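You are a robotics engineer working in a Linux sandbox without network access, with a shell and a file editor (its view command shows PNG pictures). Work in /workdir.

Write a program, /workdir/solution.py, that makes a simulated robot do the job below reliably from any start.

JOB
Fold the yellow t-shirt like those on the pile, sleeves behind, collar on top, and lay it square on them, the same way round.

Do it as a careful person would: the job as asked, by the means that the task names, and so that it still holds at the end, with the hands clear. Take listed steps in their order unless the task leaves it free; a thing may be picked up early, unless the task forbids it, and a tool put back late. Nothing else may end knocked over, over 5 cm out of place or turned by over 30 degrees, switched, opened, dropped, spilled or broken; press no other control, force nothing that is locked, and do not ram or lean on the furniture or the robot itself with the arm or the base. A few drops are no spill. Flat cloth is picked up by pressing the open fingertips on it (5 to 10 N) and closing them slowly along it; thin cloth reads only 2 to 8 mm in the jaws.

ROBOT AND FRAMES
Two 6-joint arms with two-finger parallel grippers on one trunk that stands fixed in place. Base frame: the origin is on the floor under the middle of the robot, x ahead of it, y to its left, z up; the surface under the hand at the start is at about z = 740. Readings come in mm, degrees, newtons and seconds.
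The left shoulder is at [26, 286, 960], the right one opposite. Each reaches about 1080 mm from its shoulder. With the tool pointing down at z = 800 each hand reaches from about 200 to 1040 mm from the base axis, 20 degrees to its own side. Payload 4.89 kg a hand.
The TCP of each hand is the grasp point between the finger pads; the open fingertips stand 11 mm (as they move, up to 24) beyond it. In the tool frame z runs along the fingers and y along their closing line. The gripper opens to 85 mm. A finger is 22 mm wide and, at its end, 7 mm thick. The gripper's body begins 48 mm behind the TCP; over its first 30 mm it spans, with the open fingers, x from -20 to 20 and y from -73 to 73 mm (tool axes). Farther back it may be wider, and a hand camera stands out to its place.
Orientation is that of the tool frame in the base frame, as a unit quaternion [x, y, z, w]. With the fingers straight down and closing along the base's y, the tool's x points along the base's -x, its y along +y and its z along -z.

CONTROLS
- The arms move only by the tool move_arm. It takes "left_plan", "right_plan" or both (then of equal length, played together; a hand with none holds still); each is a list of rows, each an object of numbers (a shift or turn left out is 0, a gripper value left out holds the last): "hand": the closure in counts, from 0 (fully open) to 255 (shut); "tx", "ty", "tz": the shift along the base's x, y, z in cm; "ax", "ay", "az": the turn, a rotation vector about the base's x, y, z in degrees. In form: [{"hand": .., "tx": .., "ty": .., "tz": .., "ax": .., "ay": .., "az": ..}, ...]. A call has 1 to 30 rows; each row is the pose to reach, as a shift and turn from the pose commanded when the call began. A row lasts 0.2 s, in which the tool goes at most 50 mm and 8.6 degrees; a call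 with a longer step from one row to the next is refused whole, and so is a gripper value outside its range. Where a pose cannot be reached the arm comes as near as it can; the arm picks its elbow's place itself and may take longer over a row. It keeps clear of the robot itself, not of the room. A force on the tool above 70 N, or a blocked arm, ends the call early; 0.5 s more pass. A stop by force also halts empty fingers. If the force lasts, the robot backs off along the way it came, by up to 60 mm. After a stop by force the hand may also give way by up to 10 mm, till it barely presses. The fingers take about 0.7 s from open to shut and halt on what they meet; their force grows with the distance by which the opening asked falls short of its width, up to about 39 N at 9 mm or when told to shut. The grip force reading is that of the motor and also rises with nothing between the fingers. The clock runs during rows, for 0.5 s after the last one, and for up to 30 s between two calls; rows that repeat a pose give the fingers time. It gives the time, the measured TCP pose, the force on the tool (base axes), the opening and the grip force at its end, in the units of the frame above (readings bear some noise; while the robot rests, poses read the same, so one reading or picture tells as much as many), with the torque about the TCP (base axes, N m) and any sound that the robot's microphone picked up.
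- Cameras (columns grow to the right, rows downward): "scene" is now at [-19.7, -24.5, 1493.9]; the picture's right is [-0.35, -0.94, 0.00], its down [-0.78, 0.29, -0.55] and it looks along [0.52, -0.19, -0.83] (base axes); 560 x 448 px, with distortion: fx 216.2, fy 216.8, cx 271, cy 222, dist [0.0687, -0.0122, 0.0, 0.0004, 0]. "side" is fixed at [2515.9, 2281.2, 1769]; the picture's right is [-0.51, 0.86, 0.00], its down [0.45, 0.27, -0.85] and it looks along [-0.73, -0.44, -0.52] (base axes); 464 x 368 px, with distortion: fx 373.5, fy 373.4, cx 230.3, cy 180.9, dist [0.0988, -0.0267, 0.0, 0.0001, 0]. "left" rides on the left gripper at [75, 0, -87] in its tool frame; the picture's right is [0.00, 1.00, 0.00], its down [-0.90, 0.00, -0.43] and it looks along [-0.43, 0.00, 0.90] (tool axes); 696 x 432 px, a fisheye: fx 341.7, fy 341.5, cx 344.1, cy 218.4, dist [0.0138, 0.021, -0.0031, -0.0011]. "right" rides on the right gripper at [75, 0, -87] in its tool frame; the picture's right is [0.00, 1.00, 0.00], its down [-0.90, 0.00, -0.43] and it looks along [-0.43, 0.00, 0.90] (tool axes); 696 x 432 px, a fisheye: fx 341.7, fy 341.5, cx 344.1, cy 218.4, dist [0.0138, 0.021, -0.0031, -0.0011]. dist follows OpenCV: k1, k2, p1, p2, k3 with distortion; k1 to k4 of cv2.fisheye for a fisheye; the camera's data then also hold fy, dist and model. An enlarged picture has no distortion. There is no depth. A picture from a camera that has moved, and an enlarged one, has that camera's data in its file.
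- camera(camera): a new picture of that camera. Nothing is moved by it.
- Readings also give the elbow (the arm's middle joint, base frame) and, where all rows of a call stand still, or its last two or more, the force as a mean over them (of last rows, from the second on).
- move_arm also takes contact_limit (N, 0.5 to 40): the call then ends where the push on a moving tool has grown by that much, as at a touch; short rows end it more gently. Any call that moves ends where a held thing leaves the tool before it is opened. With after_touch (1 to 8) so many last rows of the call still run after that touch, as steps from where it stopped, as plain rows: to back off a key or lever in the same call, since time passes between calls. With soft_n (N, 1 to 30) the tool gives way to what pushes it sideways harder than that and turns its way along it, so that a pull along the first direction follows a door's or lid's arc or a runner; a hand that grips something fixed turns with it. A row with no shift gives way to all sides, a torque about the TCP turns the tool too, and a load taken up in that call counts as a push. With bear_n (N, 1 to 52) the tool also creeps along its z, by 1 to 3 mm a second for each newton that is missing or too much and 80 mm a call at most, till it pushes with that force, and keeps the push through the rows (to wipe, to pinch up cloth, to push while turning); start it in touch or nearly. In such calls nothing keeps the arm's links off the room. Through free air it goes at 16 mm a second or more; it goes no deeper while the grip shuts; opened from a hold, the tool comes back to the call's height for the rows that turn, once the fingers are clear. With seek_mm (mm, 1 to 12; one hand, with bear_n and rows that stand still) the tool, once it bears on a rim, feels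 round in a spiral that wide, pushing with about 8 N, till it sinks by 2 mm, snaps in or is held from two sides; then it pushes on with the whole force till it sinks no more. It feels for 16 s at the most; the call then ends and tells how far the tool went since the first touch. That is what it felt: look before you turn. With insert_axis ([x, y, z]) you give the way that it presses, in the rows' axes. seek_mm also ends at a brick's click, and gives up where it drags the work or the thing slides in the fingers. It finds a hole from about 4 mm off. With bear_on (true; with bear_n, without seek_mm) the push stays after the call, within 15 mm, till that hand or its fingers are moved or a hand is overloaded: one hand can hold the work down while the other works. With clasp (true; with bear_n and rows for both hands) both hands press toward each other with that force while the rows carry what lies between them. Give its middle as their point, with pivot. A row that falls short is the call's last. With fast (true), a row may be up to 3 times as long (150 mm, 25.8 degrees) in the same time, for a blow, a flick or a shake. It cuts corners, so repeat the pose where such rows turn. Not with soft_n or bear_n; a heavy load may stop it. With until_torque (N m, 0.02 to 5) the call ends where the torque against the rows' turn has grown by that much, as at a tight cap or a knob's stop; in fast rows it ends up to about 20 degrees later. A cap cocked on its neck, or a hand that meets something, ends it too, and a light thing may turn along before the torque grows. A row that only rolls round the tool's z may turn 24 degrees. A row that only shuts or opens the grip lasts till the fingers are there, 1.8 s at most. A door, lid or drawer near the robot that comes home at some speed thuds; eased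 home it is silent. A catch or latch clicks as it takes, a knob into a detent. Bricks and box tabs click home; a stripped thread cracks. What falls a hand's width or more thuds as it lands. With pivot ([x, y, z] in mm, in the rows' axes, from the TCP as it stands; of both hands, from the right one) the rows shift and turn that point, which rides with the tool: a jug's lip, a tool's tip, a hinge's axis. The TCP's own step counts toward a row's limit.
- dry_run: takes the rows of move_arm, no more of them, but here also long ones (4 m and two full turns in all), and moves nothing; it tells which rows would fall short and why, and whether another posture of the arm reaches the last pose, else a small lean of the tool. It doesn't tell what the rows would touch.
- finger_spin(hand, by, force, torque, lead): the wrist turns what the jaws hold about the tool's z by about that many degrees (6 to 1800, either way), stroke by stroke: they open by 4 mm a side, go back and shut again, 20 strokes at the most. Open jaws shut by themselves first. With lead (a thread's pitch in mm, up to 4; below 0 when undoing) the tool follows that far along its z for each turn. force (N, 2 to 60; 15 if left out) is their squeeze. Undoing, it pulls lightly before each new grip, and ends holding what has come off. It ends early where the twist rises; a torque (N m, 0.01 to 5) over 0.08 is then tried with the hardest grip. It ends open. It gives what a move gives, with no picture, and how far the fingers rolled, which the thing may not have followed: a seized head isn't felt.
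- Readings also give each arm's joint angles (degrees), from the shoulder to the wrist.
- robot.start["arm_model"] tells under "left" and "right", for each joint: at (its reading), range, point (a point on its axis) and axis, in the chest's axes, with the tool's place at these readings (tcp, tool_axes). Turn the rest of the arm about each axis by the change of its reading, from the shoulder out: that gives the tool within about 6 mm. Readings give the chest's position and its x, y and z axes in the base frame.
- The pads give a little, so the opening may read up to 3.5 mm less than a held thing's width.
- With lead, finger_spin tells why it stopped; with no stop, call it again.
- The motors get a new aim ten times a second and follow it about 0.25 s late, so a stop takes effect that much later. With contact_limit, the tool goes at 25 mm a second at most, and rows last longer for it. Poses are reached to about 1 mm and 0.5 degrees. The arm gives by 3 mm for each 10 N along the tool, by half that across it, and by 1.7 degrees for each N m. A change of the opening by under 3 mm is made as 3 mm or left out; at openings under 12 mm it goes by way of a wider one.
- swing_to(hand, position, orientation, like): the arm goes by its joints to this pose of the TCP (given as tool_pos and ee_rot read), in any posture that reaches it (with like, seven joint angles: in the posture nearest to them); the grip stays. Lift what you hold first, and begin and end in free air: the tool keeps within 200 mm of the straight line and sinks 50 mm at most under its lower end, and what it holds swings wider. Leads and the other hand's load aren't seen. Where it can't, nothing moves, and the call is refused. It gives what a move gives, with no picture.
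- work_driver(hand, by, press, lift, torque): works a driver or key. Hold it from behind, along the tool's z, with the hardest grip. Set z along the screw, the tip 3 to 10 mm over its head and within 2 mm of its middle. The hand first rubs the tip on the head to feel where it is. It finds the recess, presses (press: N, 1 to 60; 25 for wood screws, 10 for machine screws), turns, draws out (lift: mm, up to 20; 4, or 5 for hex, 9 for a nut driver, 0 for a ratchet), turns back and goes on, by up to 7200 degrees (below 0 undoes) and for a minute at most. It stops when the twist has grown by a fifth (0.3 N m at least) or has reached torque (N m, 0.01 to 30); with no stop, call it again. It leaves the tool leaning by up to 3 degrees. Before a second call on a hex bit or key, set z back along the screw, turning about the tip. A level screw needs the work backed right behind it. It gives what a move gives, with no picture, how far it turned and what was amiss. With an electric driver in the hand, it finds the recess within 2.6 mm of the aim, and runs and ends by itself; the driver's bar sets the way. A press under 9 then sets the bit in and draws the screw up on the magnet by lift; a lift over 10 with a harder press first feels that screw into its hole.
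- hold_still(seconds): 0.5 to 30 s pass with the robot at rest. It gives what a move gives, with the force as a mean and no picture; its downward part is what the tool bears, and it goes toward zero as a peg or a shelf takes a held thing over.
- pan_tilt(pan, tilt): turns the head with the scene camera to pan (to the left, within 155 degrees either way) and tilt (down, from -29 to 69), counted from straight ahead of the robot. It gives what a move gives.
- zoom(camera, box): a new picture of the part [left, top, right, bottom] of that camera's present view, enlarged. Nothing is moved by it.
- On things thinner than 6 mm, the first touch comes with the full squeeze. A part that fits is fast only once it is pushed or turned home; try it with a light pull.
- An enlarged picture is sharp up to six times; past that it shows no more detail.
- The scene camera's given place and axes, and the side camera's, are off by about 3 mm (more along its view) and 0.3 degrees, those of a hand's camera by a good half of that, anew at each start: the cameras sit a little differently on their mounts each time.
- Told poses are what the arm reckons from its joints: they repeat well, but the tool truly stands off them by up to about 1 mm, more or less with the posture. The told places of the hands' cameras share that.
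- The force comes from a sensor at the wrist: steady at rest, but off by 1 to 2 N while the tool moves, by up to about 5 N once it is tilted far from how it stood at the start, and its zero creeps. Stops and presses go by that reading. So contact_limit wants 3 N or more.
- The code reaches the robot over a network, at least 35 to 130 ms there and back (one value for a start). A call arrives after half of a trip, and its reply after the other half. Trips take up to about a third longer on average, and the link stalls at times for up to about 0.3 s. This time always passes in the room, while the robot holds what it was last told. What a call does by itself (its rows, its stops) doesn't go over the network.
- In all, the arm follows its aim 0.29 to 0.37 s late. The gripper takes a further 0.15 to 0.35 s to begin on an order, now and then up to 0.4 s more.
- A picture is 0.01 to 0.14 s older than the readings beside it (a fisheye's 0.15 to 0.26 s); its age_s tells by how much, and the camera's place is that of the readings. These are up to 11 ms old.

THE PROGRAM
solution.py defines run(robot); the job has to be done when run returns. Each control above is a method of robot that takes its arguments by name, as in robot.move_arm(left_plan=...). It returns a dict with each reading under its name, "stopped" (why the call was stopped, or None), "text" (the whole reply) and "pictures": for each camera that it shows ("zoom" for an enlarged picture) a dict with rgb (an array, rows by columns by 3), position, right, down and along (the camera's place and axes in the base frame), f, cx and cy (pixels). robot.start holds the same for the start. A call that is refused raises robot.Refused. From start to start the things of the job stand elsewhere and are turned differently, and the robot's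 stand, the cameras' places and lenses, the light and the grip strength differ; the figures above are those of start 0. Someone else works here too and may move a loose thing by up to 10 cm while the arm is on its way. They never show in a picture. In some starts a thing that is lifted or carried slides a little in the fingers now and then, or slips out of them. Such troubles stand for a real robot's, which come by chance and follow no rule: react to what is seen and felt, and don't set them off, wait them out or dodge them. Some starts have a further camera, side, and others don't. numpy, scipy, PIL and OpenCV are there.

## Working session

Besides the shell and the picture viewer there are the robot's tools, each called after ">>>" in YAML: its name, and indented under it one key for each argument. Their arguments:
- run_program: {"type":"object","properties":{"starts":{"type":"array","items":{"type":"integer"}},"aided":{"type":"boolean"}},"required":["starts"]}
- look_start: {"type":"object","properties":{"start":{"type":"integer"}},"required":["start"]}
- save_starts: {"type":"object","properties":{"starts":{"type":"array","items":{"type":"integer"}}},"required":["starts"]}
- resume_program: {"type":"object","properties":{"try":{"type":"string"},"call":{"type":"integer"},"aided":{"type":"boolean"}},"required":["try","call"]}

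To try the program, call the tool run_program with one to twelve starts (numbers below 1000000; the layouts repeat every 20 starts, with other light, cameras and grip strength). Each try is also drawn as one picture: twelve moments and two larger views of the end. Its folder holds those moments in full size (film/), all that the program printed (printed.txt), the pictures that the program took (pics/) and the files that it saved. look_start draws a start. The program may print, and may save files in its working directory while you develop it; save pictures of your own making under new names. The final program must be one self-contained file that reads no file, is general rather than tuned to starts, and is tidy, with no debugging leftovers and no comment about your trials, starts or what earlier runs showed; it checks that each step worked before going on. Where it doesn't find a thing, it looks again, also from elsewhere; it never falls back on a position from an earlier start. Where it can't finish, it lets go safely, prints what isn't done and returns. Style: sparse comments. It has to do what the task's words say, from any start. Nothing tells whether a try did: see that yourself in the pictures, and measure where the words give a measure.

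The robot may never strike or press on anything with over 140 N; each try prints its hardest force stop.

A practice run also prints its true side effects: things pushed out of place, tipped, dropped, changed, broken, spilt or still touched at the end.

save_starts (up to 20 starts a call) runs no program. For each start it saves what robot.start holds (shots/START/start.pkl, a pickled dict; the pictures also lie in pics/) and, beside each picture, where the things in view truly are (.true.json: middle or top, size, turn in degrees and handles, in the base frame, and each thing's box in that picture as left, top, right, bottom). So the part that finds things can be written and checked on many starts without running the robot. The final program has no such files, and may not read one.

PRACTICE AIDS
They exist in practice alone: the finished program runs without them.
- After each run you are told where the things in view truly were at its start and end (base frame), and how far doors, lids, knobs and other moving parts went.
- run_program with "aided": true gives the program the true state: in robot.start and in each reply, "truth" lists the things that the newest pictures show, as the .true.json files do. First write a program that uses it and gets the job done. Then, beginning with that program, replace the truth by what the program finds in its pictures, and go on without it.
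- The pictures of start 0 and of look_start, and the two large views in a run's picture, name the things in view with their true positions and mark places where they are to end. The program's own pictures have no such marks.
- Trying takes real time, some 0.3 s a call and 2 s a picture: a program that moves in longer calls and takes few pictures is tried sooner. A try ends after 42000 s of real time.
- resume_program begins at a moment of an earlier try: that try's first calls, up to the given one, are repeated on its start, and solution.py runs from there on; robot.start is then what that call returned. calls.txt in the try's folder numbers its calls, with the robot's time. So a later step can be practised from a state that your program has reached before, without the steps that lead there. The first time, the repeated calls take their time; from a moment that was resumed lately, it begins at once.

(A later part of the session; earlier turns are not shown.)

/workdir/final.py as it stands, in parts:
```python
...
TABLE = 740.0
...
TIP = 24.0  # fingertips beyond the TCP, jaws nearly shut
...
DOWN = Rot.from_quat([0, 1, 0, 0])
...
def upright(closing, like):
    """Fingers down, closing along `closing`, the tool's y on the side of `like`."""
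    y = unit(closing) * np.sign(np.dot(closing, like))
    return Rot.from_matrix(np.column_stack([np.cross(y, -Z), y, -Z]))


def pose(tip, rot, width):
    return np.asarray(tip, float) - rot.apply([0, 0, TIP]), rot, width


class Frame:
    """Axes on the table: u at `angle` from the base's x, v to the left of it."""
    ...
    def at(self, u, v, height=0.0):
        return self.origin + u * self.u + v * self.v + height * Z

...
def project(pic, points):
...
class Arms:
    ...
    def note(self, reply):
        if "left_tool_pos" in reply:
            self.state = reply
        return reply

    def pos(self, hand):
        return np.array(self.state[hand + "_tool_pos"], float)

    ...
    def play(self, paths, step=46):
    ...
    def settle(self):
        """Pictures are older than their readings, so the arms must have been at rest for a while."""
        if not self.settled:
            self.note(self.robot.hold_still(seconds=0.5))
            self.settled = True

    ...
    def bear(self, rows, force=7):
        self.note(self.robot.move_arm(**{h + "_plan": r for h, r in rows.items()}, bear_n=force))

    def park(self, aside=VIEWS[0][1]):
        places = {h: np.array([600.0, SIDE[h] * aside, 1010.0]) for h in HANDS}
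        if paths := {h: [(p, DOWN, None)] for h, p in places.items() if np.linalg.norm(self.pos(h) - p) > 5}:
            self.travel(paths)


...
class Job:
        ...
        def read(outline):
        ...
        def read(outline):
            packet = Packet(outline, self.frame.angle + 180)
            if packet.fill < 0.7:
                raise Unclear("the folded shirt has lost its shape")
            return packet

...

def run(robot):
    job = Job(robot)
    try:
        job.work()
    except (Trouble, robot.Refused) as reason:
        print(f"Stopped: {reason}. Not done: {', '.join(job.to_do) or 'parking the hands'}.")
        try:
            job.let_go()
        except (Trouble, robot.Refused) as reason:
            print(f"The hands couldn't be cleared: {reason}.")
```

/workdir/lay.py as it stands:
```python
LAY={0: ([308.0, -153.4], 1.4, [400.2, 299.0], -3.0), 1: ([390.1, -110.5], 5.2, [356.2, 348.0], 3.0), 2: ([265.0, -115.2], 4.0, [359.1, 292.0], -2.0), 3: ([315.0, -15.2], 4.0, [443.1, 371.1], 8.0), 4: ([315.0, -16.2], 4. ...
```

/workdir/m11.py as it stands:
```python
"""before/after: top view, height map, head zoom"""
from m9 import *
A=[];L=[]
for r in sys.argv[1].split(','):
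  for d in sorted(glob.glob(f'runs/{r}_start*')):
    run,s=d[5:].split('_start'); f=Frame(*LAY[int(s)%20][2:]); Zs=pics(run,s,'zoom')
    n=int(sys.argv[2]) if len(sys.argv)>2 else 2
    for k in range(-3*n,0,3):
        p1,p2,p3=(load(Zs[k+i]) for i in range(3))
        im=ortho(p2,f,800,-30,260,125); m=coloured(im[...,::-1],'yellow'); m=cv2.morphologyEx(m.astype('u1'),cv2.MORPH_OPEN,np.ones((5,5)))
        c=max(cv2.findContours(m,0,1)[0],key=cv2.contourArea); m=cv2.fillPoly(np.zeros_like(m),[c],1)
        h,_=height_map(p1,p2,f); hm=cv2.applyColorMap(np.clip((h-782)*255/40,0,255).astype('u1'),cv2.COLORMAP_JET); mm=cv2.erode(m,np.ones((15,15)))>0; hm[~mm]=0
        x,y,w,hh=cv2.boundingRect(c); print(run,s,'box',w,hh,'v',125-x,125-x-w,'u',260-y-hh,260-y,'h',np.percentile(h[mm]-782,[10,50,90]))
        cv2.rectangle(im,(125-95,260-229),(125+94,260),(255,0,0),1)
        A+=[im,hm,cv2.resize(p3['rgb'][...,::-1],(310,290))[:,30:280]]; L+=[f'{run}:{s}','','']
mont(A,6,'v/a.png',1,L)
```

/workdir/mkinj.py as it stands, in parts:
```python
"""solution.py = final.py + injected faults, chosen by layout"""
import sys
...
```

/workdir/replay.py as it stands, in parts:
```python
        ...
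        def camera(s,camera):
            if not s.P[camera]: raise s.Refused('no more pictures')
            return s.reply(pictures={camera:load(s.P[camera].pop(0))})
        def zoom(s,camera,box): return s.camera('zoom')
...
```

```bash
cd /workdir && cat > mkend.py <<'E'
"""writes solution.py = final.py with run() replaced by: stereo of the finished pile, then each action + stereo"""
from lay import LAY
def make(start,*actions):
    s=open('final.py').read(); s=s[:s.index('def run(robot):')]
    s+=f'''
def stereo(job,f):
    a,r=job.arms,job.arms.robot
    m=f.at(115,0,55)
    for side in (-70,0):
        a.play({{"left":[(np.array([m[0]+15,m[1]+side,TABLE+345]),DOWN,85)]}}); a.settle()
        p=a.note(r.camera(camera="left"))["pictures"]["left"]; col,row=project(p,m)
        r.zoom(camera="left",box=[int(col-135),max(0,int(row-135)),int(col+135),int(row+135)])
    a.park()
    p=a.note(r.camera(camera="scene"))["pictures"]["scene"]; col,row=project(p,m)
    r.zoom(camera="scene",box=[int(col-50),int(row-46),int(col+50),int(row+46)])
def run(robot):
    job=Job(robot); a=job.arms; f=Frame(*{LAY[start%20][2:]!r})
    stereo(job,f)
'''
    for act in actions: s+=act.rstrip()+'\n    a.park(); stereo(job,f)\n'
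    open('solution.py','w').write(s)
E
python3 -c "import mkend; mkend.make(229)" && python3 -m py_compile solution.py && echo ok
```

```text
ok
```

>>> resume_program:
  try: "044_start229"
  call: 122

```text
start 229: the program ran to its end; ended at 147 s after 11 calls; force stops 0; side effects: none; picture: runs/045_start229/film.png
truly, at the start (base frame, mm): yellow t-shirt middle [634.0, 0.0, 742.0], its own corners (two of the hem, then the upper outer ends) [[853.0, 182.0, 742.0], [877.0, -150.0, 742.0], [537.0, -260.0, 743.0], [502.0, 243.0, 743.0]], the middle of its top edge [432.0, -15.0, 742.0], 100% lying open; folded t-shirt middle [623.0, 394.0, 771.0], turned -88.0 degrees; jam jar middle [693.0, -409.0, 773.0], turned -90.0 degrees; folded t-shirt middle [634.0, 399.0, 750.0], turned -90.0 degrees; jam jar middle [614.0, -452.0, 773.0], turned -90.0 degrees; jar clip middle [538.0, -414.0, 760.0], turned -84.0 degrees; jam jar middle [693.0, -495.0, 773.0], turned -90.0 degrees; jam jar middle [614.0, -538.0, 773.0], turned -90.0 degrees; jar clip middle [538.0, -510.0, 760.0], turned -94.0 degrees; jar clip middle [459.0, -462.0, 760.0], turned -97.0 degrees; jam jar middle [693.0, -581.0, 773.0], turned -90.0 degrees
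truly, at the end (base frame, mm): yellow t-shirt middle [619.0, 393.0, 797.0], its own corners (two of the hem, then the upper outer ends) [[694.0, 428.0, 787.0], [689.0, 358.0, 783.0], [671.0, 442.0, 804.0], [668.0, 339.0, 802.0]], the middle of its top edge [739.0, 393.0, 780.0], 27% lying open; folded t-shirt middle [623.0, 394.0, 771.0], turned -88.0 degrees; jam jar middle [693.0, -409.0, 773.0], turned -90.0 degrees; jam jar middle [614.0, -452.0, 773.0], turned -90.0 degrees; jar clip middle [538.0, -414.0, 760.0], turned -84.0 degrees; folded t-shirt middle [634.0, 399.0, 750.0], turned -90.0 degrees; jam jar middle [693.0, -495.0, 773.0], turned -90.0 degrees; jar clip middle [538.0, -510.0, 760.0], turned -94.0 degrees; jar clip middle [459.0, -462.0, 760.0], turned -97.0 degrees; jam jar middle [614.0, -538.0, 773.0], turned -90.0 degrees; jam jar middle [693.0, -581.0, 773.0], turned -90.0 degrees; jar clip middle [459.0, -558.0, 760.0], turned -87.0 degrees; jar clip middle [538.0, -606.0, 760.0], turned -81.0 degrees; washing basket middle [940.0, 365.0, 777.0], turned -88.0 degrees
```

```bash
cd /workdir && python3 m11.py 045 1; python3 -c "import mkend; mkend.make(230)"
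```

```text
045 229 box 179 224 v 90 -89 u 10 234 h [21. 27. 36.]
```

>>> resume_program:
  try: "044_start230"
  call: 122

```text
start 230: the program ran to its end; ended at 136 s after 11 calls; force stops 0; side effects: none; picture: runs/046_start230/film.png
truly, at the start (base frame, mm): yellow t-shirt middle [584.0, -100.0, 742.0], its own corners (two of the hem, then the upper outer ends) [[803.0, 82.0, 742.0], [827.0, -250.0, 742.0], [487.0, -360.0, 743.0], [452.0, 143.0, 743.0]], the middle of its top edge [382.0, -115.0, 742.0], 100% lying open; folded t-shirt middle [480.0, 262.0, 771.0], turned -75.0 degrees; jar clip middle [488.0, -514.0, 760.0], turned -84.0 degrees; folded t-shirt middle [490.0, 274.0, 750.0], turned -78.0 degrees; jam jar middle [643.0, -509.0, 773.0], turned -90.0 degrees; jam jar middle [564.0, -552.0, 773.0], turned -90.0 degrees; jar clip middle [409.0, -562.0, 760.0], turned -97.0 degrees; jar clip middle [488.0, -610.0, 760.0], turned -94.0 degrees; jam jar middle [643.0, -595.0, 773.0], turned -90.0 degrees; jam jar middle [564.0, -638.0, 773.0], turned -90.0 degrees
truly, at the end (base frame, mm): yellow t-shirt middle [468.0, 263.0, 795.0], its own corners (two of the hem, then the upper outer ends) [[553.0, 313.0, 789.0], [573.0, 244.0, 788.0], [492.0, 330.0, 794.0], [523.0, 219.0, 805.0]], the middle of its top edge [572.0, 306.0, 783.0], 26% lying open; folded t-shirt middle [480.0, 262.0, 771.0], turned -75.0 degrees; folded t-shirt middle [490.0, 274.0, 750.0], turned -78.0 degrees; jam jar middle [643.0, -509.0, 773.0], turned -90.0 degrees; jam jar middle [564.0, -552.0, 773.0], turned -90.0 degrees; jar clip middle [488.0, -514.0, 760.0], turned -84.0 degrees; jam jar middle [643.0, -595.0, 773.0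], turned -90.0 degrees; jar clip middle [409.0, -562.0, 760.0], turned -97.0 degrees; washing basket middle [890.0, 265.0, 777.0], turned -88.0 degrees; jar clip middle [488.0, -610.0, 760.0], turned -94.0 degrees; jam jar middle [564.0, -638.0, 773.0], turned -90.0 degrees; jam jar middle [643.0, -681.0, 773.0], turned -90.0 degrees
```

```bash
cd /workdir && python3 -c "import mkend; mkend.make(237)"
```

```text
(no output)
```

>>> resume_program:
  try: "044_start237"
  call: 122

```text
start 237: the program ran to its end; ended at 139 s after 11 calls; force stops 0; side effects: none; picture: runs/047_start237/film.png
truly, at the start (base frame, mm): yellow t-shirt middle [559.0, 63.0, 742.0], its own corners (two of the hem, then the upper outer ends) [[778.0, 245.0, 742.0], [802.0, -87.0, 742.0], [462.0, -197.0, 742.0], [427.0, 306.0, 742.0]], the middle of its top edge [357.0, 48.0, 742.0], 100% lying open; folded t-shirt middle [516.0, 494.0, 771.0], turned -87.0 degrees; jam jar middle [593.0, -309.0, 773.0], turned -90.0 degrees; folded t-shirt middle [527.0, 499.0, 750.0], turned -90.0 degrees; washing basket middle [840.0, 465.0, 777.0], turned -88.0 degrees; jar clip middle [438.0, -314.0, 760.0], turned -84.0 degrees; jam jar middle [514.0, -352.0, 773.0], turned -90.0 degrees; jam jar middle [593.0, -395.0, 773.0], turned -90.0 degrees; jar clip middle [359.0, -362.0, 760.0], turned -97.0 degrees; jar clip middle [438.0, -410.0, 760.0], turned -94.0 degrees; jam jar middle [514.0, -438.0, 773.0], turned -90.0 degrees
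truly, at the end (base frame, mm): yellow t-shirt middle [512.0, 496.0, 797.0], its own corners (two of the hem, then the upper outer ends) [[600.0, 538.0, 791.0], [594.0, 450.0, 786.0], [564.0, 550.0, 803.0], [568.0, 453.0, 793.0]], the middle of its top edge [628.0, 502.0, 783.0], 27% lying open; jam jar middle [593.0, -309.0, 773.0], turned -90.0 degrees; jam jar middle [593.0, -395.0, 773.0], turned -90.0 degrees; jam jar middle [514.0, -352.0, 773.0], turned -90.0 degrees; jam jar middle [514.0, -438.0, 773.0], turned -90.0 degrees; jam jar middle [593.0, -481.0, 773.0], turned -90.0 degrees; jar clip middle [438.0, -314.0, 760.0], turned -84.0 degrees; folded t-shirt middle [516.0, 494.0, 771.0], turned -87.0 degrees; jar clip middle [438.0, -410.0, 760.0], turned -94.0 degrees; folded t-shirt middle [527.0, 499.0, 750.0], turned -90.0 degrees; jar clip middle [438.0, -506.0, 760.0], turned -81.0 degrees; jar clip middle [359.0, -362.0, 760.0], turned -97.0 degrees; jar clip middle [359.0, -458.0, 760.0], turned -87.0 degrees; washing basket middle [840.0, 465.0, 777.0], turned -88.0 degrees; leaflet middle [769.0, -680.0, 873.0], turned -90.0 degrees
```

```bash
cd /workdir && cp final.py solution.py && python3 m11.py 045,046,047 1
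```

```text
045 229 box 179 224 v 90 -89 u 10 234 h [21. 27. 36.]
046 230 box 186 226 v 104 -82 u -3 223 h [19. 25. 30.]
047 237 box 194 227 v 99 -95 u 3 230 h [19. 26. 31.]
```

View /workdir/v/a.png

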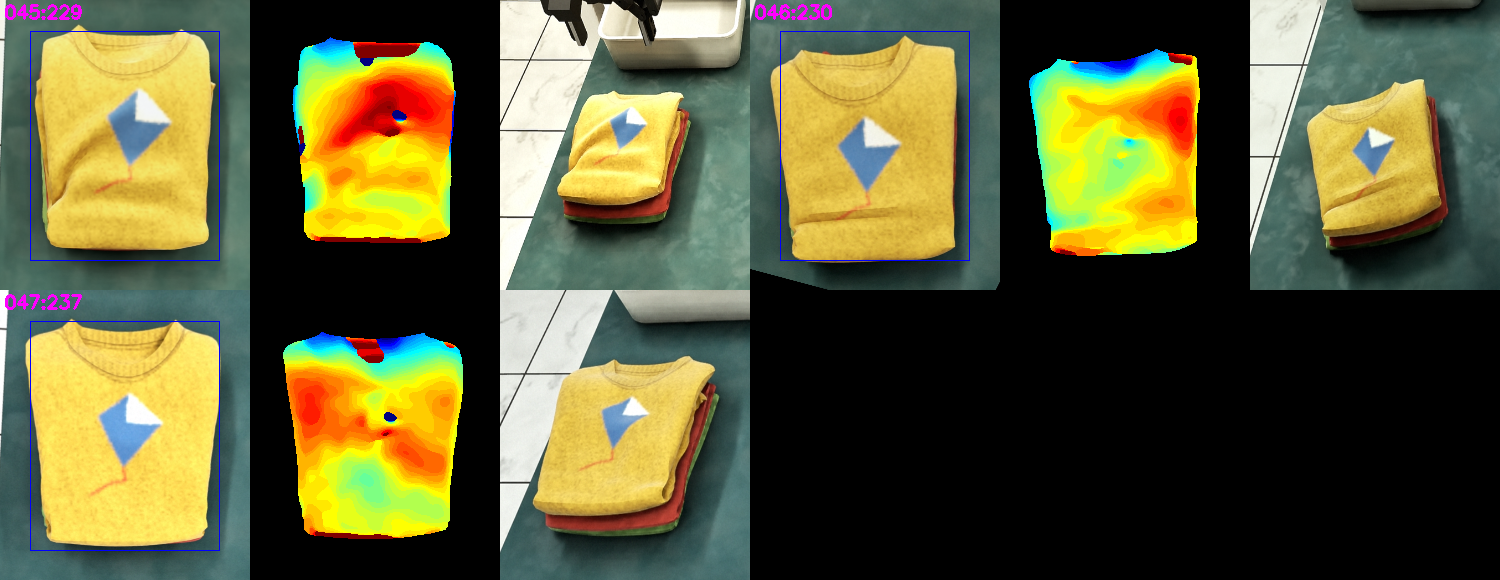

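```bash
cd /workdir && cat >> mkend.py <<'E'
def stroke(p,q,h,hand="left",step=20,width=0):
    return f'''
    p,q=f.at({p[0]},{p[1]},42+{h}),f.at({q[0]},{q[1]},42+{h}); rot=upright(q-p,f.v+0.1*f.u)
    a.play({{"{hand}":[pose(p+70*Z,rot,{width})]}})
    a.play({{"{hand}":[pose(x,rot,{width}) for x in (p,p)]}},{step}); print(a.state["{hand}_force"])
    a.play({{"{hand}":[pose(x,rot,{width}) for x in (q,q+70*Z)]}},{step})
'''
E
python3 -c "
from mkend import *
make(229,stroke((140,-40),(140,85),22),stroke((140,-40),(140,85),16))"
```

```text
(no output)
```

>>> resume_program:
  try: "044_start229"
  call: 122

```text
start 229: the program ran to its end; ended at 176 s after 41 calls; force stops 0; side effects: none; picture: runs/048_start229/film.png
truly, at the start (base frame, mm): yellow t-shirt middle [634.0, 0.0, 742.0], its own corners (two of the hem, then the upper outer ends) [[853.0, 182.0, 742.0], [877.0, -150.0, 742.0], [537.0, -260.0, 743.0], [502.0, 243.0, 743.0]], the middle of its top edge [432.0, -15.0, 742.0], 100% lying open; folded t-shirt middle [623.0, 394.0, 771.0], turned -88.0 degrees; jam jar middle [693.0, -409.0, 773.0], turned -90.0 degrees; folded t-shirt middle [634.0, 399.0, 750.0], turned -90.0 degrees; jam jar middle [614.0, -452.0, 773.0], turned -90.0 degrees; jar clip middle [538.0, -414.0, 760.0], turned -84.0 degrees; jam jar middle [693.0, -495.0, 773.0], turned -90.0 degrees; jam jar middle [614.0, -538.0, 773.0], turned -90.0 degrees; jar clip middle [538.0, -510.0, 760.0], turned -94.0 degrees; jar clip middle [459.0, -462.0, 760.0], turned -97.0 degrees; jam jar middle [693.0, -581.0, 773.0], turned -90.0 degrees
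truly, at the end (base frame, mm): yellow t-shirt middle [622.0, 461.0, 792.0], its own corners (two of the hem, then the upper outer ends) [[691.0, 502.0, 772.0], [692.0, 365.0, 783.0], [647.0, 524.0, 770.0], [674.0, 454.0, 811.0]], the middle of its top edge [704.0, 556.0, 739.0], 24% lying open; folded t-shirt middle [623.0, 394.0, 771.0], turned -88.0 degrees; jam jar middle [693.0, -409.0, 773.0], turned -90.0 degrees; jam jar middle [614.0, -452.0, 773.0], turned -90.0 degrees; jar clip middle [538.0, -414.0, 760.0], turned -84.0 degrees; folded t-shirt middle [634.0, 399.0, 750.0], turned -90.0 degrees; jam jar middle [693.0, -495.0, 773.0], turned -90.0 degrees; jar clip middle [538.0, -510.0, 760.0], turned -94.0 degrees; jar clip middle [459.0, -462.0, 760.0], turned -97.0 degrees; jam jar middle [614.0, -538.0, 773.0], turned -90.0 degrees; jam jar middle [693.0, -581.0, 773.0], turned -90.0 degrees; jar clip middle [459.0, -558.0, 760.0], turned -87.0 degrees; jar clip middle [538.0, -606.0, 760.0], turned -81.0 degrees; washing basket middle [940.0, 365.0, 777.0], turned -88.0 degrees
[0.5, -0.2, 0.6]
[0.3, -0.1, 0.3]
```

```bash
cd /workdir && cp final.py solution.py && python3 m11.py 048 3
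```

```text
048 229 box 181 224 v 91 -90 u 10 234 h [21. 27. 37.]
048 229 box 201 236 v 117 -84 u 6 242 h [14. 29. 47.]
048 229 box 200 219 v 125 -75 u 5 224 h [ 7. 27. 47.]
```

View /workdir/v/a.png

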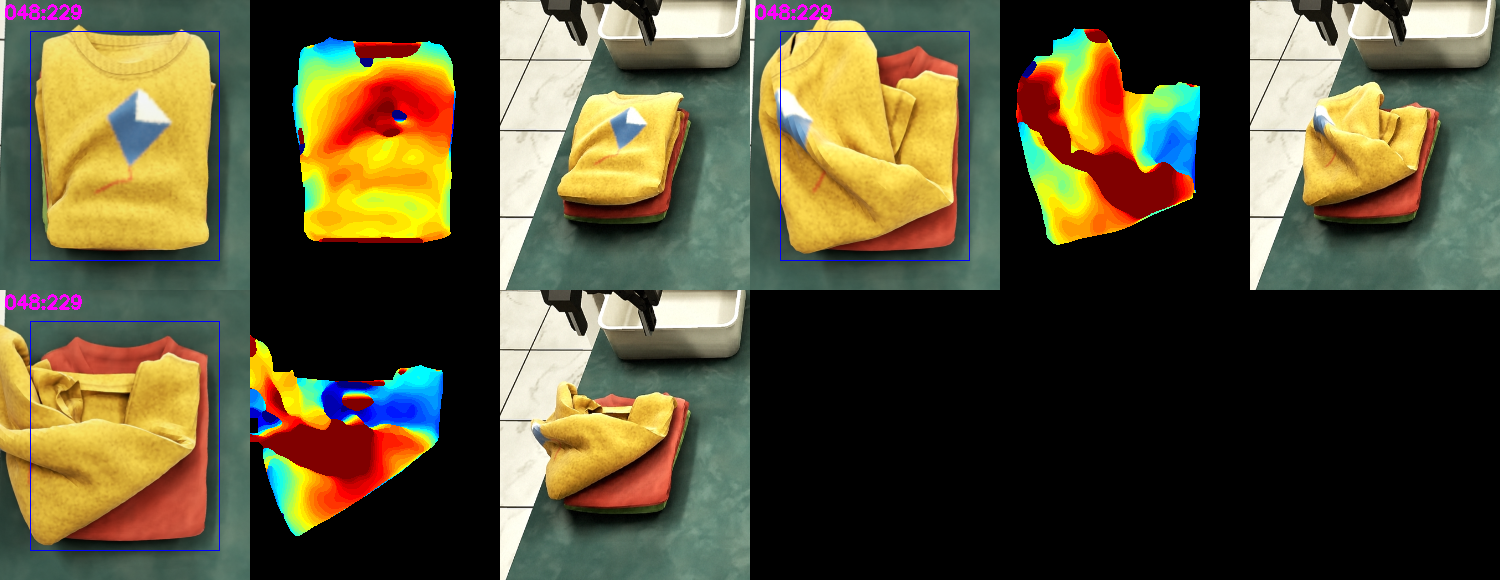

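```bash
cd /workdir && python3 -c "
from mkend import *
make(229,stroke((140,10),(140.1,10),12,width=60),stroke((185,45),(193,53),16))"
```

```text
(no output)
```

>>> resume_program:
  try: "044_start229"
  call: 122

```text
start 229: the program ran to its end; ended at 177 s after 41 calls; force stops 0; side effects: none; picture: runs/049_start229/film.png
truly, at the start (base frame, mm): yellow t-shirt middle [634.0, 0.0, 742.0], its own corners (two of the hem, then the upper outer ends) [[853.0, 182.0, 742.0], [877.0, -150.0, 742.0], [537.0, -260.0, 743.0], [502.0, 243.0, 743.0]], the middle of its top edge [432.0, -15.0, 742.0], 100% lying open; folded t-shirt middle [623.0, 394.0, 771.0], turned -88.0 degrees; jam jar middle [693.0, -409.0, 773.0], turned -90.0 degrees; folded t-shirt middle [634.0, 399.0, 750.0], turned -90.0 degrees; jam jar middle [614.0, -452.0, 773.0], turned -90.0 degrees; jar clip middle [538.0, -414.0, 760.0], turned -84.0 degrees; jam jar middle [693.0, -495.0, 773.0], turned -90.0 degrees; jam jar middle [614.0, -538.0, 773.0], turned -90.0 degrees; jar clip middle [538.0, -510.0, 760.0], turned -94.0 degrees; jar clip middle [459.0, -462.0, 760.0], turned -97.0 degrees; jam jar middle [693.0, -581.0, 773.0], turned -90.0 degrees
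truly, at the end (base frame, mm): yellow t-shirt middle [619.0, 393.0, 796.0], its own corners (two of the hem, then the upper outer ends) [[696.0, 428.0, 786.0], [690.0, 358.0, 783.0], [671.0, 442.0, 802.0], [668.0, 339.0, 802.0]], the middle of its top edge [741.0, 393.0, 779.0], 27% lying open; folded t-shirt middle [623.0, 394.0, 771.0], turned -88.0 degrees; jam jar middle [693.0, -409.0, 773.0], turned -90.0 degrees; jam jar middle [614.0, -452.0, 773.0], turned -90.0 degrees; jar clip middle [538.0, -414.0, 760.0], turned -84.0 degrees; folded t-shirt middle [634.0, 399.0, 750.0], turned -90.0 degrees; jam jar middle [693.0, -495.0, 773.0], turned -90.0 degrees; jar clip middle [538.0, -510.0, 760.0], turned -94.0 degrees; jar clip middle [459.0, -462.0, 760.0], turned -97.0 degrees; jam jar middle [614.0, -538.0, 773.0], turned -90.0 degrees; jam jar middle [693.0, -581.0, 773.0], turned -90.0 degrees; jar clip middle [459.0, -558.0, 760.0], turned -87.0 degrees; jar clip middle [538.0, -606.0, 760.0], turned -81.0 degrees; washing basket middle [940.0, 365.0, 777.0], turned -88.0 degrees
[0.4, -0.3, 1.0]
[0.3, -0.7, 0.4]
```

```bash
cd /workdir && cp final.py solution.py && python3 m11.py 049 3
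```

```text
049 229 box 181 224 v 91 -90 u 10 234 h [21. 27. 37.]
049 229 box 180 226 v 91 -89 u 10 236 h [19. 26. 33.]
049 229 box 181 225 v 91 -90 u 10 235 h [17. 25. 33.]
```

View /workdir/v/a.png

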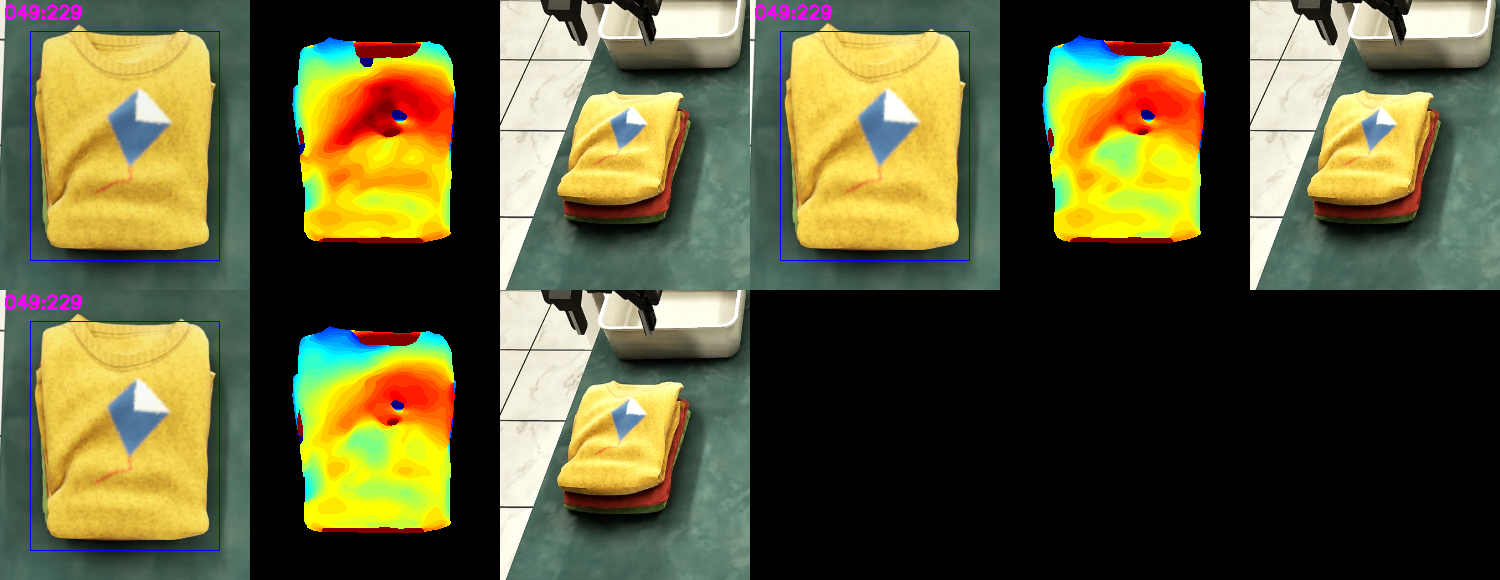

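```bash
cd /workdir && cat >> mkend.py <<'E'
def pats(places,width=70,force=4,hand="left"):
    return f'''
    rot=upright(f.v,f.v)
    for u,v in {places!r}:
        a.play({{"{hand}":[pose(f.at(u,v,42+z),rot,{width}) for z in (55,55,14)]}})
        a.bear({{"{hand}":[{{"tz":0.0}}]*4}},{force}); print(u,v,a.state["{hand}_force"],round(a.pos("{hand}")[2]-782-TIP,1))
        a.play({{"{hand}":[pose(f.at(u,v,42+55),rot,{width})]}},25)
'''
E
python3 -c "
from mkend import *
make(229,pats([(150,0),(100,0),(50,0)],85),pats([(160,0),(125,0),(70,0)],30))"
```

```text
(no output)
```

>>> resume_program:
  try: "044_start229"
  call: 122

```text
start 229: the program ran to its end; ended at 188 s after 53 calls; force stops 0; side effects: none; picture: runs/050_start229/film.png
truly, at the start (base frame, mm): yellow t-shirt middle [634.0, 0.0, 742.0], its own corners (two of the hem, then the upper outer ends) [[853.0, 182.0, 742.0], [877.0, -150.0, 742.0], [537.0, -260.0, 743.0], [502.0, 243.0, 743.0]], the middle of its top edge [432.0, -15.0, 742.0], 100% lying open; folded t-shirt middle [623.0, 394.0, 771.0], turned -88.0 degrees; jam jar middle [693.0, -409.0, 773.0], turned -90.0 degrees; folded t-shirt middle [634.0, 399.0, 750.0], turned -90.0 degrees; jam jar middle [614.0, -452.0, 773.0], turned -90.0 degrees; jar clip middle [538.0, -414.0, 760.0], turned -84.0 degrees; jam jar middle [693.0, -495.0, 773.0], turned -90.0 degrees; jam jar middle [614.0, -538.0, 773.0], turned -90.0 degrees; jar clip middle [538.0, -510.0, 760.0], turned -94.0 degrees; jar clip middle [459.0, -462.0, 760.0], turned -97.0 degrees; jam jar middle [693.0, -581.0, 773.0], turned -90.0 degrees
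truly, at the end (base frame, mm): yellow t-shirt middle [619.0, 393.0, 795.0], its own corners (two of the hem, then the upper outer ends) [[697.0, 428.0, 786.0], [690.0, 357.0, 783.0], [671.0, 442.0, 800.0], [668.0, 339.0, 801.0]], the middle of its top edge [742.0, 393.0, 779.0], 27% lying open; folded t-shirt middle [623.0, 394.0, 771.0], turned -88.0 degrees; jam jar middle [693.0, -409.0, 773.0], turned -90.0 degrees; jam jar middle [614.0, -452.0, 773.0], turned -90.0 degrees; jar clip middle [538.0, -414.0, 760.0], turned -84.0 degrees; folded t-shirt middle [634.0, 399.0, 750.0], turned -90.0 degrees; jam jar middle [693.0, -495.0, 773.0], turned -90.0 degrees; jar clip middle [538.0, -510.0, 760.0], turned -94.0 degrees; jar clip middle [459.0, -462.0, 760.0], turned -97.0 degrees; jam jar middle [614.0, -538.0, 773.0], turned -90.0 degrees; jam jar middle [693.0, -581.0, 773.0], turned -90.0 degrees; jar clip middle [459.0, -558.0, 760.0], turned -87.0 degrees; jar clip middle [538.0, -606.0, 760.0], turned -81.0 degrees; washing basket middle [940.0, 365.0, 777.0], turned -88.0 degrees
150 0 [0.4, 0.1, 0.9] 10.7
100 0 [0.2, 0.1, 0.5] 9.4
50 0 [0.4, -0.1, 0.6] 8.7
160 0 [0.3, -0.2, 2.8] 12.2
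125 0 [0.0, -0.3, 1.8] 12.7
70 0 [0.7, -0.4, 1.6] 12.3
```

```bash
cd /workdir && python3 -c "
from mkend import *
make(230,pats([(150,0),(100,0),(50,0)],85),pats([(160,0),(125,0),(70,0)],30))"
```

```text
(no output)
```

>>> resume_program:
  try: "044_start230"
  call: 122

```text
start 230: the program ran to its end; ended at 180 s after 53 calls; force stops 0; side effects: none; picture: runs/051_start230/film.png
truly, at the start (base frame, mm): yellow t-shirt middle [584.0, -100.0, 742.0], its own corners (two of the hem, then the upper outer ends) [[803.0, 82.0, 742.0], [827.0, -250.0, 742.0], [487.0, -360.0, 743.0], [452.0, 143.0, 743.0]], the middle of its top edge [382.0, -115.0, 742.0], 100% lying open; folded t-shirt middle [480.0, 262.0, 771.0], turned -75.0 degrees; jar clip middle [488.0, -514.0, 760.0], turned -84.0 degrees; folded t-shirt middle [490.0, 274.0, 750.0], turned -78.0 degrees; jam jar middle [643.0, -509.0, 773.0], turned -90.0 degrees; jam jar middle [564.0, -552.0, 773.0], turned -90.0 degrees; jar clip middle [409.0, -562.0, 760.0], turned -97.0 degrees; jar clip middle [488.0, -610.0, 760.0], turned -94.0 degrees; jam jar middle [643.0, -595.0, 773.0], turned -90.0 degrees; jam jar middle [564.0, -638.0, 773.0], turned -90.0 degrees
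truly, at the end (base frame, mm): yellow t-shirt middle [467.0, 263.0, 794.0], its own corners (two of the hem, then the upper outer ends) [[552.0, 310.0, 786.0], [575.0, 244.0, 786.0], [492.0, 330.0, 793.0], [524.0, 221.0, 804.0]], the middle of its top edge [573.0, 308.0, 783.0], 26% lying open; folded t-shirt middle [480.0, 262.0, 771.0], turned -75.0 degrees; folded t-shirt middle [490.0, 274.0, 750.0], turned -78.0 degrees; jam jar middle [643.0, -509.0, 773.0], turned -90.0 degrees; jam jar middle [564.0, -552.0, 773.0], turned -90.0 degrees; jar clip middle [488.0, -514.0, 760.0], turned -84.0 degrees; jam jar middle [643.0, -595.0, 773.0], turned -90.0 degrees; washing basket middle [890.0, 265.0, 777.0], turned -88.0 degrees; jar clip middle [409.0, -562.0, 760.0], turned -97.0 degrees; jar clip middle [488.0, -610.0, 760.0], turned -94.0 degrees; jam jar middle [564.0, -638.0, 773.0], turned -90.0 degrees; jam jar middle [643.0, -681.0, 773.0], turned -90.0 degrees
150 0 [-0.8, 0.6, 0.2] 9.0
100 0 [0.0, 0.8, 0.0] 8.1
50 0 [-0.2, 0.5, 0.4] 8.3
160 0 [0.4, 0.1, 2.1] 11.9
125 0 [-0.5, 0.8, 1.8] 11.9
70 0 [-0.7, 0.7, 2.4] 10.8
```

```bash
cd /workdir && cp final.py solution.py && python3 m11.py 050,051 3
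```

```text
050 229 box 180 224 v 91 -89 u 10 234 h [20. 26. 35.]
050 229 box 181 226 v 90 -91 u 9 235 h [21. 27. 36.]
050 229 box 181 227 v 90 -91 u 9 236 h [17. 22. 27.]
051 230 box 186 226 v 104 -82 u -3 223 h [19. 25. 30.]
051 230 box 186 227 v 104 -82 u -4 223 h [18. 23. 28.]
051 230 box 184 231 v 104 -80 u -6 225 h [18. 25. 29.]
```

View /workdir/v/a.png

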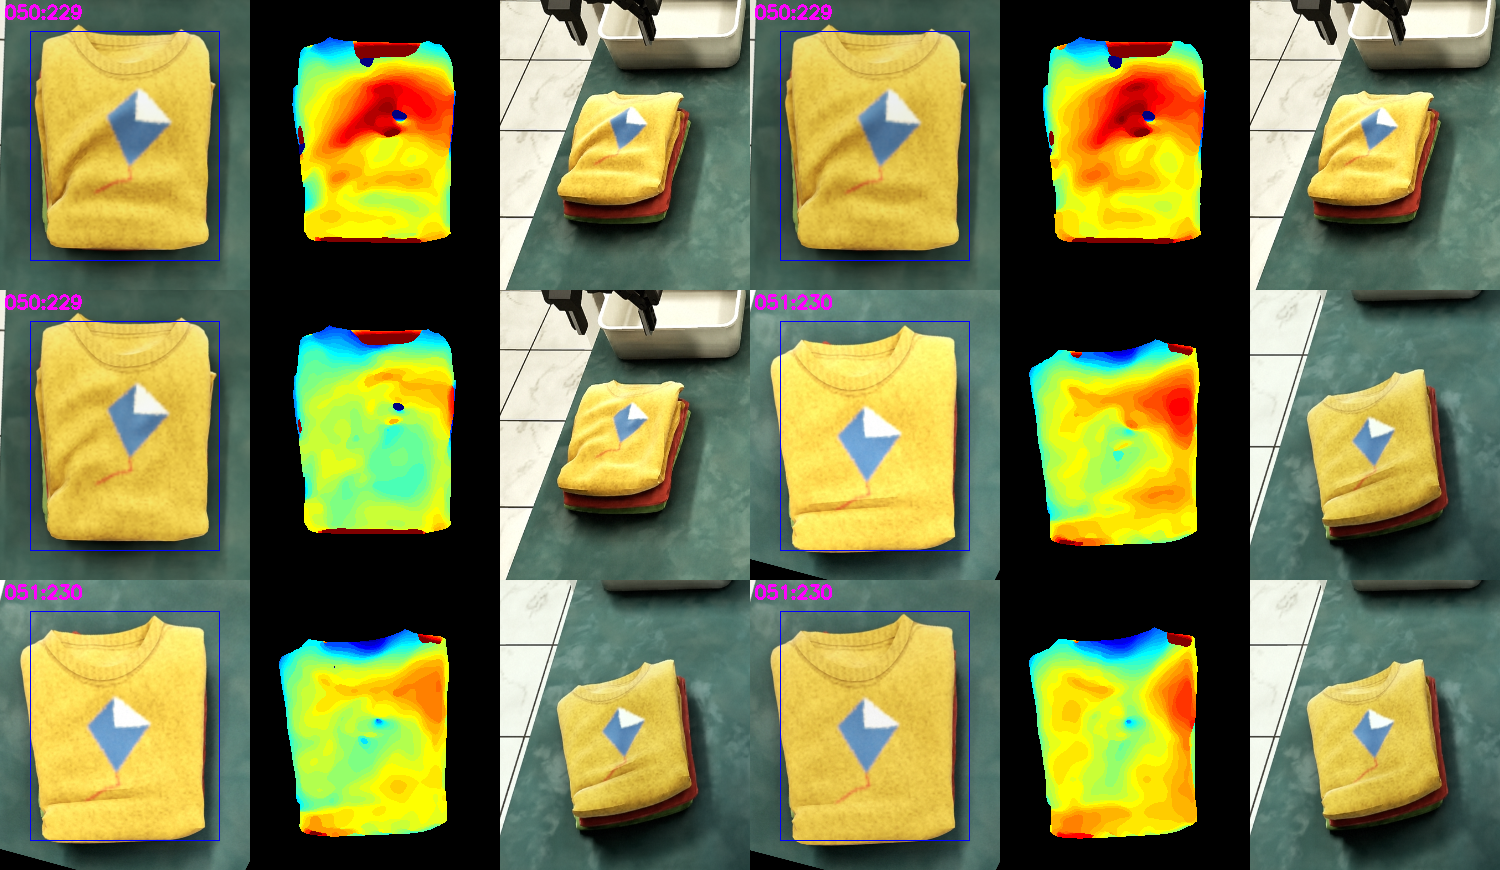

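```bash
cd /workdir && cat >> mkend.py <<'E'
def pats2(places,width=40,force=5,rows=5,hand="left"):
    return f'''
    rot=upright(f.v,f.v)
    for u,v in {places!r}:
        a.play({{"{hand}":[pose(f.at(u,v,42+z),rot,{width}) for z in (55,55,30,15)]}})
        a.bear({{"{hand}":[{{"tz":0.0}}]*{rows}}},{force}); print(u,v,a.state["{hand}_force"][2],round(a.pos("{hand}")[2]-782-TIP,1),end=" | ")
        a.play({{"{hand}":[pose(f.at(u,v,42+55),rot,{width})]}},25)
'''
A=[pats2([(160,0),(125,0),(90,0),(55,0)]),pats2([(145,35),(145,-35),(55,-35),(55,35)])]
E
python3 -c "
from mkend import *
make(229,*A)"
```

```text
(no output)
```

>>> resume_program:
  try: "044_start229"
  call: 122

```text
start 229: the program ran to its end; ended at 200 s after 59 calls; force stops 0; side effects: none; picture: runs/052_start229/film.png
truly, at the start (base frame, mm): yellow t-shirt middle [634.0, 0.0, 742.0], its own corners (two of the hem, then the upper outer ends) [[853.0, 182.0, 742.0], [877.0, -150.0, 742.0], [537.0, -260.0, 743.0], [502.0, 243.0, 743.0]], the middle of its top edge [432.0, -15.0, 742.0], 100% lying open; folded t-shirt middle [623.0, 394.0, 771.0], turned -88.0 degrees; jam jar middle [693.0, -409.0, 773.0], turned -90.0 degrees; folded t-shirt middle [634.0, 399.0, 750.0], turned -90.0 degrees; jam jar middle [614.0, -452.0, 773.0], turned -90.0 degrees; jar clip middle [538.0, -414.0, 760.0], turned -84.0 degrees; jam jar middle [693.0, -495.0, 773.0], turned -90.0 degrees; jam jar middle [614.0, -538.0, 773.0], turned -90.0 degrees; jar clip middle [538.0, -510.0, 760.0], turned -94.0 degrees; jar clip middle [459.0, -462.0, 760.0], turned -97.0 degrees; jam jar middle [693.0, -581.0, 773.0], turned -90.0 degrees
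truly, at the end (base frame, mm): yellow t-shirt middle [618.0, 393.0, 794.0], its own corners (two of the hem, then the upper outer ends) [[697.0, 428.0, 786.0], [689.0, 356.0, 783.0], [671.0, 442.0, 798.0], [667.0, 338.0, 800.0]], the middle of its top edge [741.0, 393.0, 779.0], 27% lying open; folded t-shirt middle [623.0, 394.0, 771.0], turned -88.0 degrees; jam jar middle [693.0, -409.0, 773.0], turned -90.0 degrees; jam jar middle [614.0, -452.0, 773.0], turned -90.0 degrees; jar clip middle [538.0, -414.0, 760.0], turned -84.0 degrees; folded t-shirt middle [634.0, 399.0, 750.0], turned -90.0 degrees; jam jar middle [693.0, -495.0, 773.0], turned -90.0 degrees; jar clip middle [538.0, -510.0, 760.0], turned -94.0 degrees; jar clip middle [459.0, -462.0, 760.0], turned -97.0 degrees; jam jar middle [614.0, -538.0, 773.0], turned -90.0 degrees; jam jar middle [693.0, -581.0, 773.0], turned -90.0 degrees; jar clip middle [459.0, -558.0, 760.0], turned -87.0 degrees; jar clip middle [538.0, -606.0, 760.0], turned -81.0 degrees; washing basket middle [940.0, 365.0, 777.0], turned -88.0 degrees
160 0 2.4 12.7 | 125 0 1.7 12.5 | 90 0 1.9 12.6 | 55 0 2.1 11.5 | 145 35 1.4 11.8 | 145 -35 2.6 12.8 | 55 -35 1.7 12.0 | 55 35 1.5 10.8 |
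```

```bash
cd /workdir && python3 -c "
from mkend import *
make(228,*A)"
```

```text
(no output)
```

>>> resume_program:
  try: "044_start228"
  call: 123

```text
start 228: the program ran to its end; ended at 185 s after 59 calls; force stops 0; side effects: none; picture: runs/053_start228/film.png
truly, at the start (base frame, mm): yellow t-shirt middle [534.0, -50.0, 742.0], its own corners (two of the hem, then the upper outer ends) [[753.0, 132.0, 742.0], [777.0, -200.0, 742.0], [437.0, -310.0, 743.0], [402.0, 193.0, 743.0]], the middle of its top edge [332.0, -64.0, 742.0], 100% lying open; jam jar middle [593.0, -459.0, 773.0], turned -90.0 degrees; folded t-shirt middle [572.0, 310.0, 771.0], turned -88.0 degrees; folded t-shirt middle [582.0, 314.0, 750.0], turned -91.0 degrees; jam jar middle [514.0, -502.0, 773.0], turned -90.0 degrees; jam jar middle [593.0, -545.0, 773.0], turned -90.0 degrees; washing basket middle [840.0, 315.0, 777.0], turned -88.0 degrees; jar clip middle [438.0, -464.0, 760.0], turned -84.0 degrees; jam jar middle [514.0, -588.0, 773.0], turned -90.0 degrees; jar clip middle [438.0, -560.0, 760.0], turned -94.0 degrees; jam jar middle [593.0, -631.0, 773.0], turned -90.0 degrees; jar clip middle [359.0, -512.0, 760.0], turned -97.0 degrees
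truly, at the end (base frame, mm): yellow t-shirt middle [568.0, 308.0, 794.0], its own corners (two of the hem, then the upper outer ends) [[649.0, 377.0, 786.0], [654.0, 263.0, 783.0], [635.0, 354.0, 797.0], [618.0, 263.0, 795.0]], the middle of its top edge [689.0, 318.0, 783.0], 29% lying open; folded t-shirt middle [572.0, 310.0, 771.0], turned -88.0 degrees; folded t-shirt middle [582.0, 314.0, 750.0], turned -91.0 degrees; jam jar middle [593.0, -459.0, 773.0], turned -90.0 degrees; jam jar middle [514.0, -502.0, 773.0], turned -90.0 degrees; jam jar middle [593.0, -545.0, 773.0], turned -90.0 degrees; jar clip middle [438.0, -464.0, 760.0], turned -84.0 degrees; washing basket middle [840.0, 315.0, 777.0], turned -88.0 degrees; jam jar middle [514.0, -588.0, 773.0], turned -90.0 degrees; jar clip middle [438.0, -560.0, 760.0], turned -94.0 degrees; jam jar middle [593.0, -631.0, 773.0], turned -90.0 degrees; jar clip middle [359.0, -512.0, 760.0], turned -97.0 degrees; jar clip middle [438.0, -656.0, 760.0], turned -81.0 degrees; jar clip middle [359.0, -608.0, 760.0], turned -87.0 degrees
160 0 1.6 10.7 | 125 0 1.2 11.9 | 90 0 1.7 12.1 | 55 0 1.5 12.4 | 145 35 1.9 12.0 | 145 -35 2.0 11.4 | 55 -35 2.2 12.0 | 55 35 1.1 11.7 |
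```

```bash
cd /workdir && python3 -c "
from mkend import *
make(222,*A)"
```

```text
(no output)
```

>>> resume_program:
  try: "044_start222"
  call: 125

```text
start 222: the program ran to its end; ended at 195 s after 59 calls; force stops 0; side effects: none; picture: runs/054_start222/film.png
truly, at the start (base frame, mm): yellow t-shirt middle [484.0, -100.0, 742.0], its own corners (two of the hem, then the upper outer ends) [[703.0, 82.0, 742.0], [727.0, -250.0, 742.0], [387.0, -360.0, 743.0], [352.0, 143.0, 743.0]], the middle of its top edge [282.0, -114.0, 742.0], 100% lying open; jam jar middle [543.0, -509.0, 773.0], turned -90.0 degrees; folded t-shirt middle [473.0, 288.0, 771.0], turned -92.0 degrees; folded t-shirt middle [483.0, 289.0, 750.0], turned -95.0 degrees; jam jar middle [543.0, -595.0, 773.0], turned -90.0 degrees; jam jar middle [464.0, -552.0, 773.0], turned -90.0 degrees; washing basket middle [790.0, 265.0, 777.0], turned -88.0 degrees; jar clip middle [388.0, -514.0, 760.0], turned -84.0 degrees; jam jar middle [464.0, -638.0, 773.0], turned -90.0 degrees; jam jar middle [543.0, -681.0, 773.0], turned -90.0 degrees; jar clip middle [388.0, -610.0, 760.0], turned -94.0 degrees
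truly, at the end (base frame, mm): yellow t-shirt middle [476.0, 296.0, 793.0], its own corners (two of the hem, then the upper outer ends) [[558.0, 344.0, 792.0], [541.0, 227.0, 786.0], [549.0, 321.0, 784.0], [528.0, 248.0, 791.0]], the middle of its top edge [595.0, 308.0, 773.0], 29% lying open; folded t-shirt middle [473.0, 288.0, 771.0], turned -92.0 degrees; folded t-shirt middle [483.0, 289.0, 750.0], turned -95.0 degrees; jam jar middle [543.0, -509.0, 773.0], turned -90.0 degrees; washing basket middle [790.0, 265.0, 777.0], turned -88.0 degrees; jam jar middle [464.0, -552.0, 773.0], turned -90.0 degrees; jam jar middle [543.0, -595.0, 773.0], turned -90.0 degrees; jar clip middle [388.0, -514.0, 760.0], turned -84.0 degrees; jam jar middle [464.0, -638.0, 773.0], turned -90.0 degrees; jam jar middle [543.0, -681.0, 773.0], turned -90.0 degrees; jar clip middle [388.0, -610.0, 760.0], turned -94.0 degrees; jar clip middle [309.0, -562.0, 760.0], turned -97.0 degrees
160 0 1.9 13.0 | 125 0 1.6 9.9 | 90 0 1.8 9.1 | 55 0 2.4 8.2 | 145 35 3.0 12.9 | 145 -35 1.2 10.3 | 55 -35 2.4 9.6 | 55 35 2.3 7.7 |
```

```bash
cd /workdir && cp final.py solution.py && sed -i 's/^mont(A,6,/mont(A,int(sys.argv[3]) if len(sys.argv)>3 else 6,/; s/,1,L)$/,0.8 if len(sys.argv)>3 else 1,L)/' m11.py && python3 m11.py 052,053,054 3 9
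```

```text
052 229 box 181 224 v 91 -90 u 10 234 h [21. 27. 37.]
052 229 box 181 228 v 90 -91 u 8 236 h [19. 24. 29.]
052 229 box 181 229 v 90 -91 u 7 236 h [17. 21. 27.]
053 228 box 204 231 v 100 -104 u 2 233 h [18. 28. 34.]
053 228 box 204 234 v 100 -104 u 1 235 h [15. 23. 30.]
053 228 box 205 235 v 100 -105 u 1 236 h [15. 22. 27.]
054 222 box 197 227 v 105 -92 u 9 236 h [15. 23. 31.]
054 222 box 197 228 v 105 -92 u 7 235 h [13. 21. 27.]
054 222 box 197 228 v 105 -92 u 7 235 h [13. 19. 25.]
```

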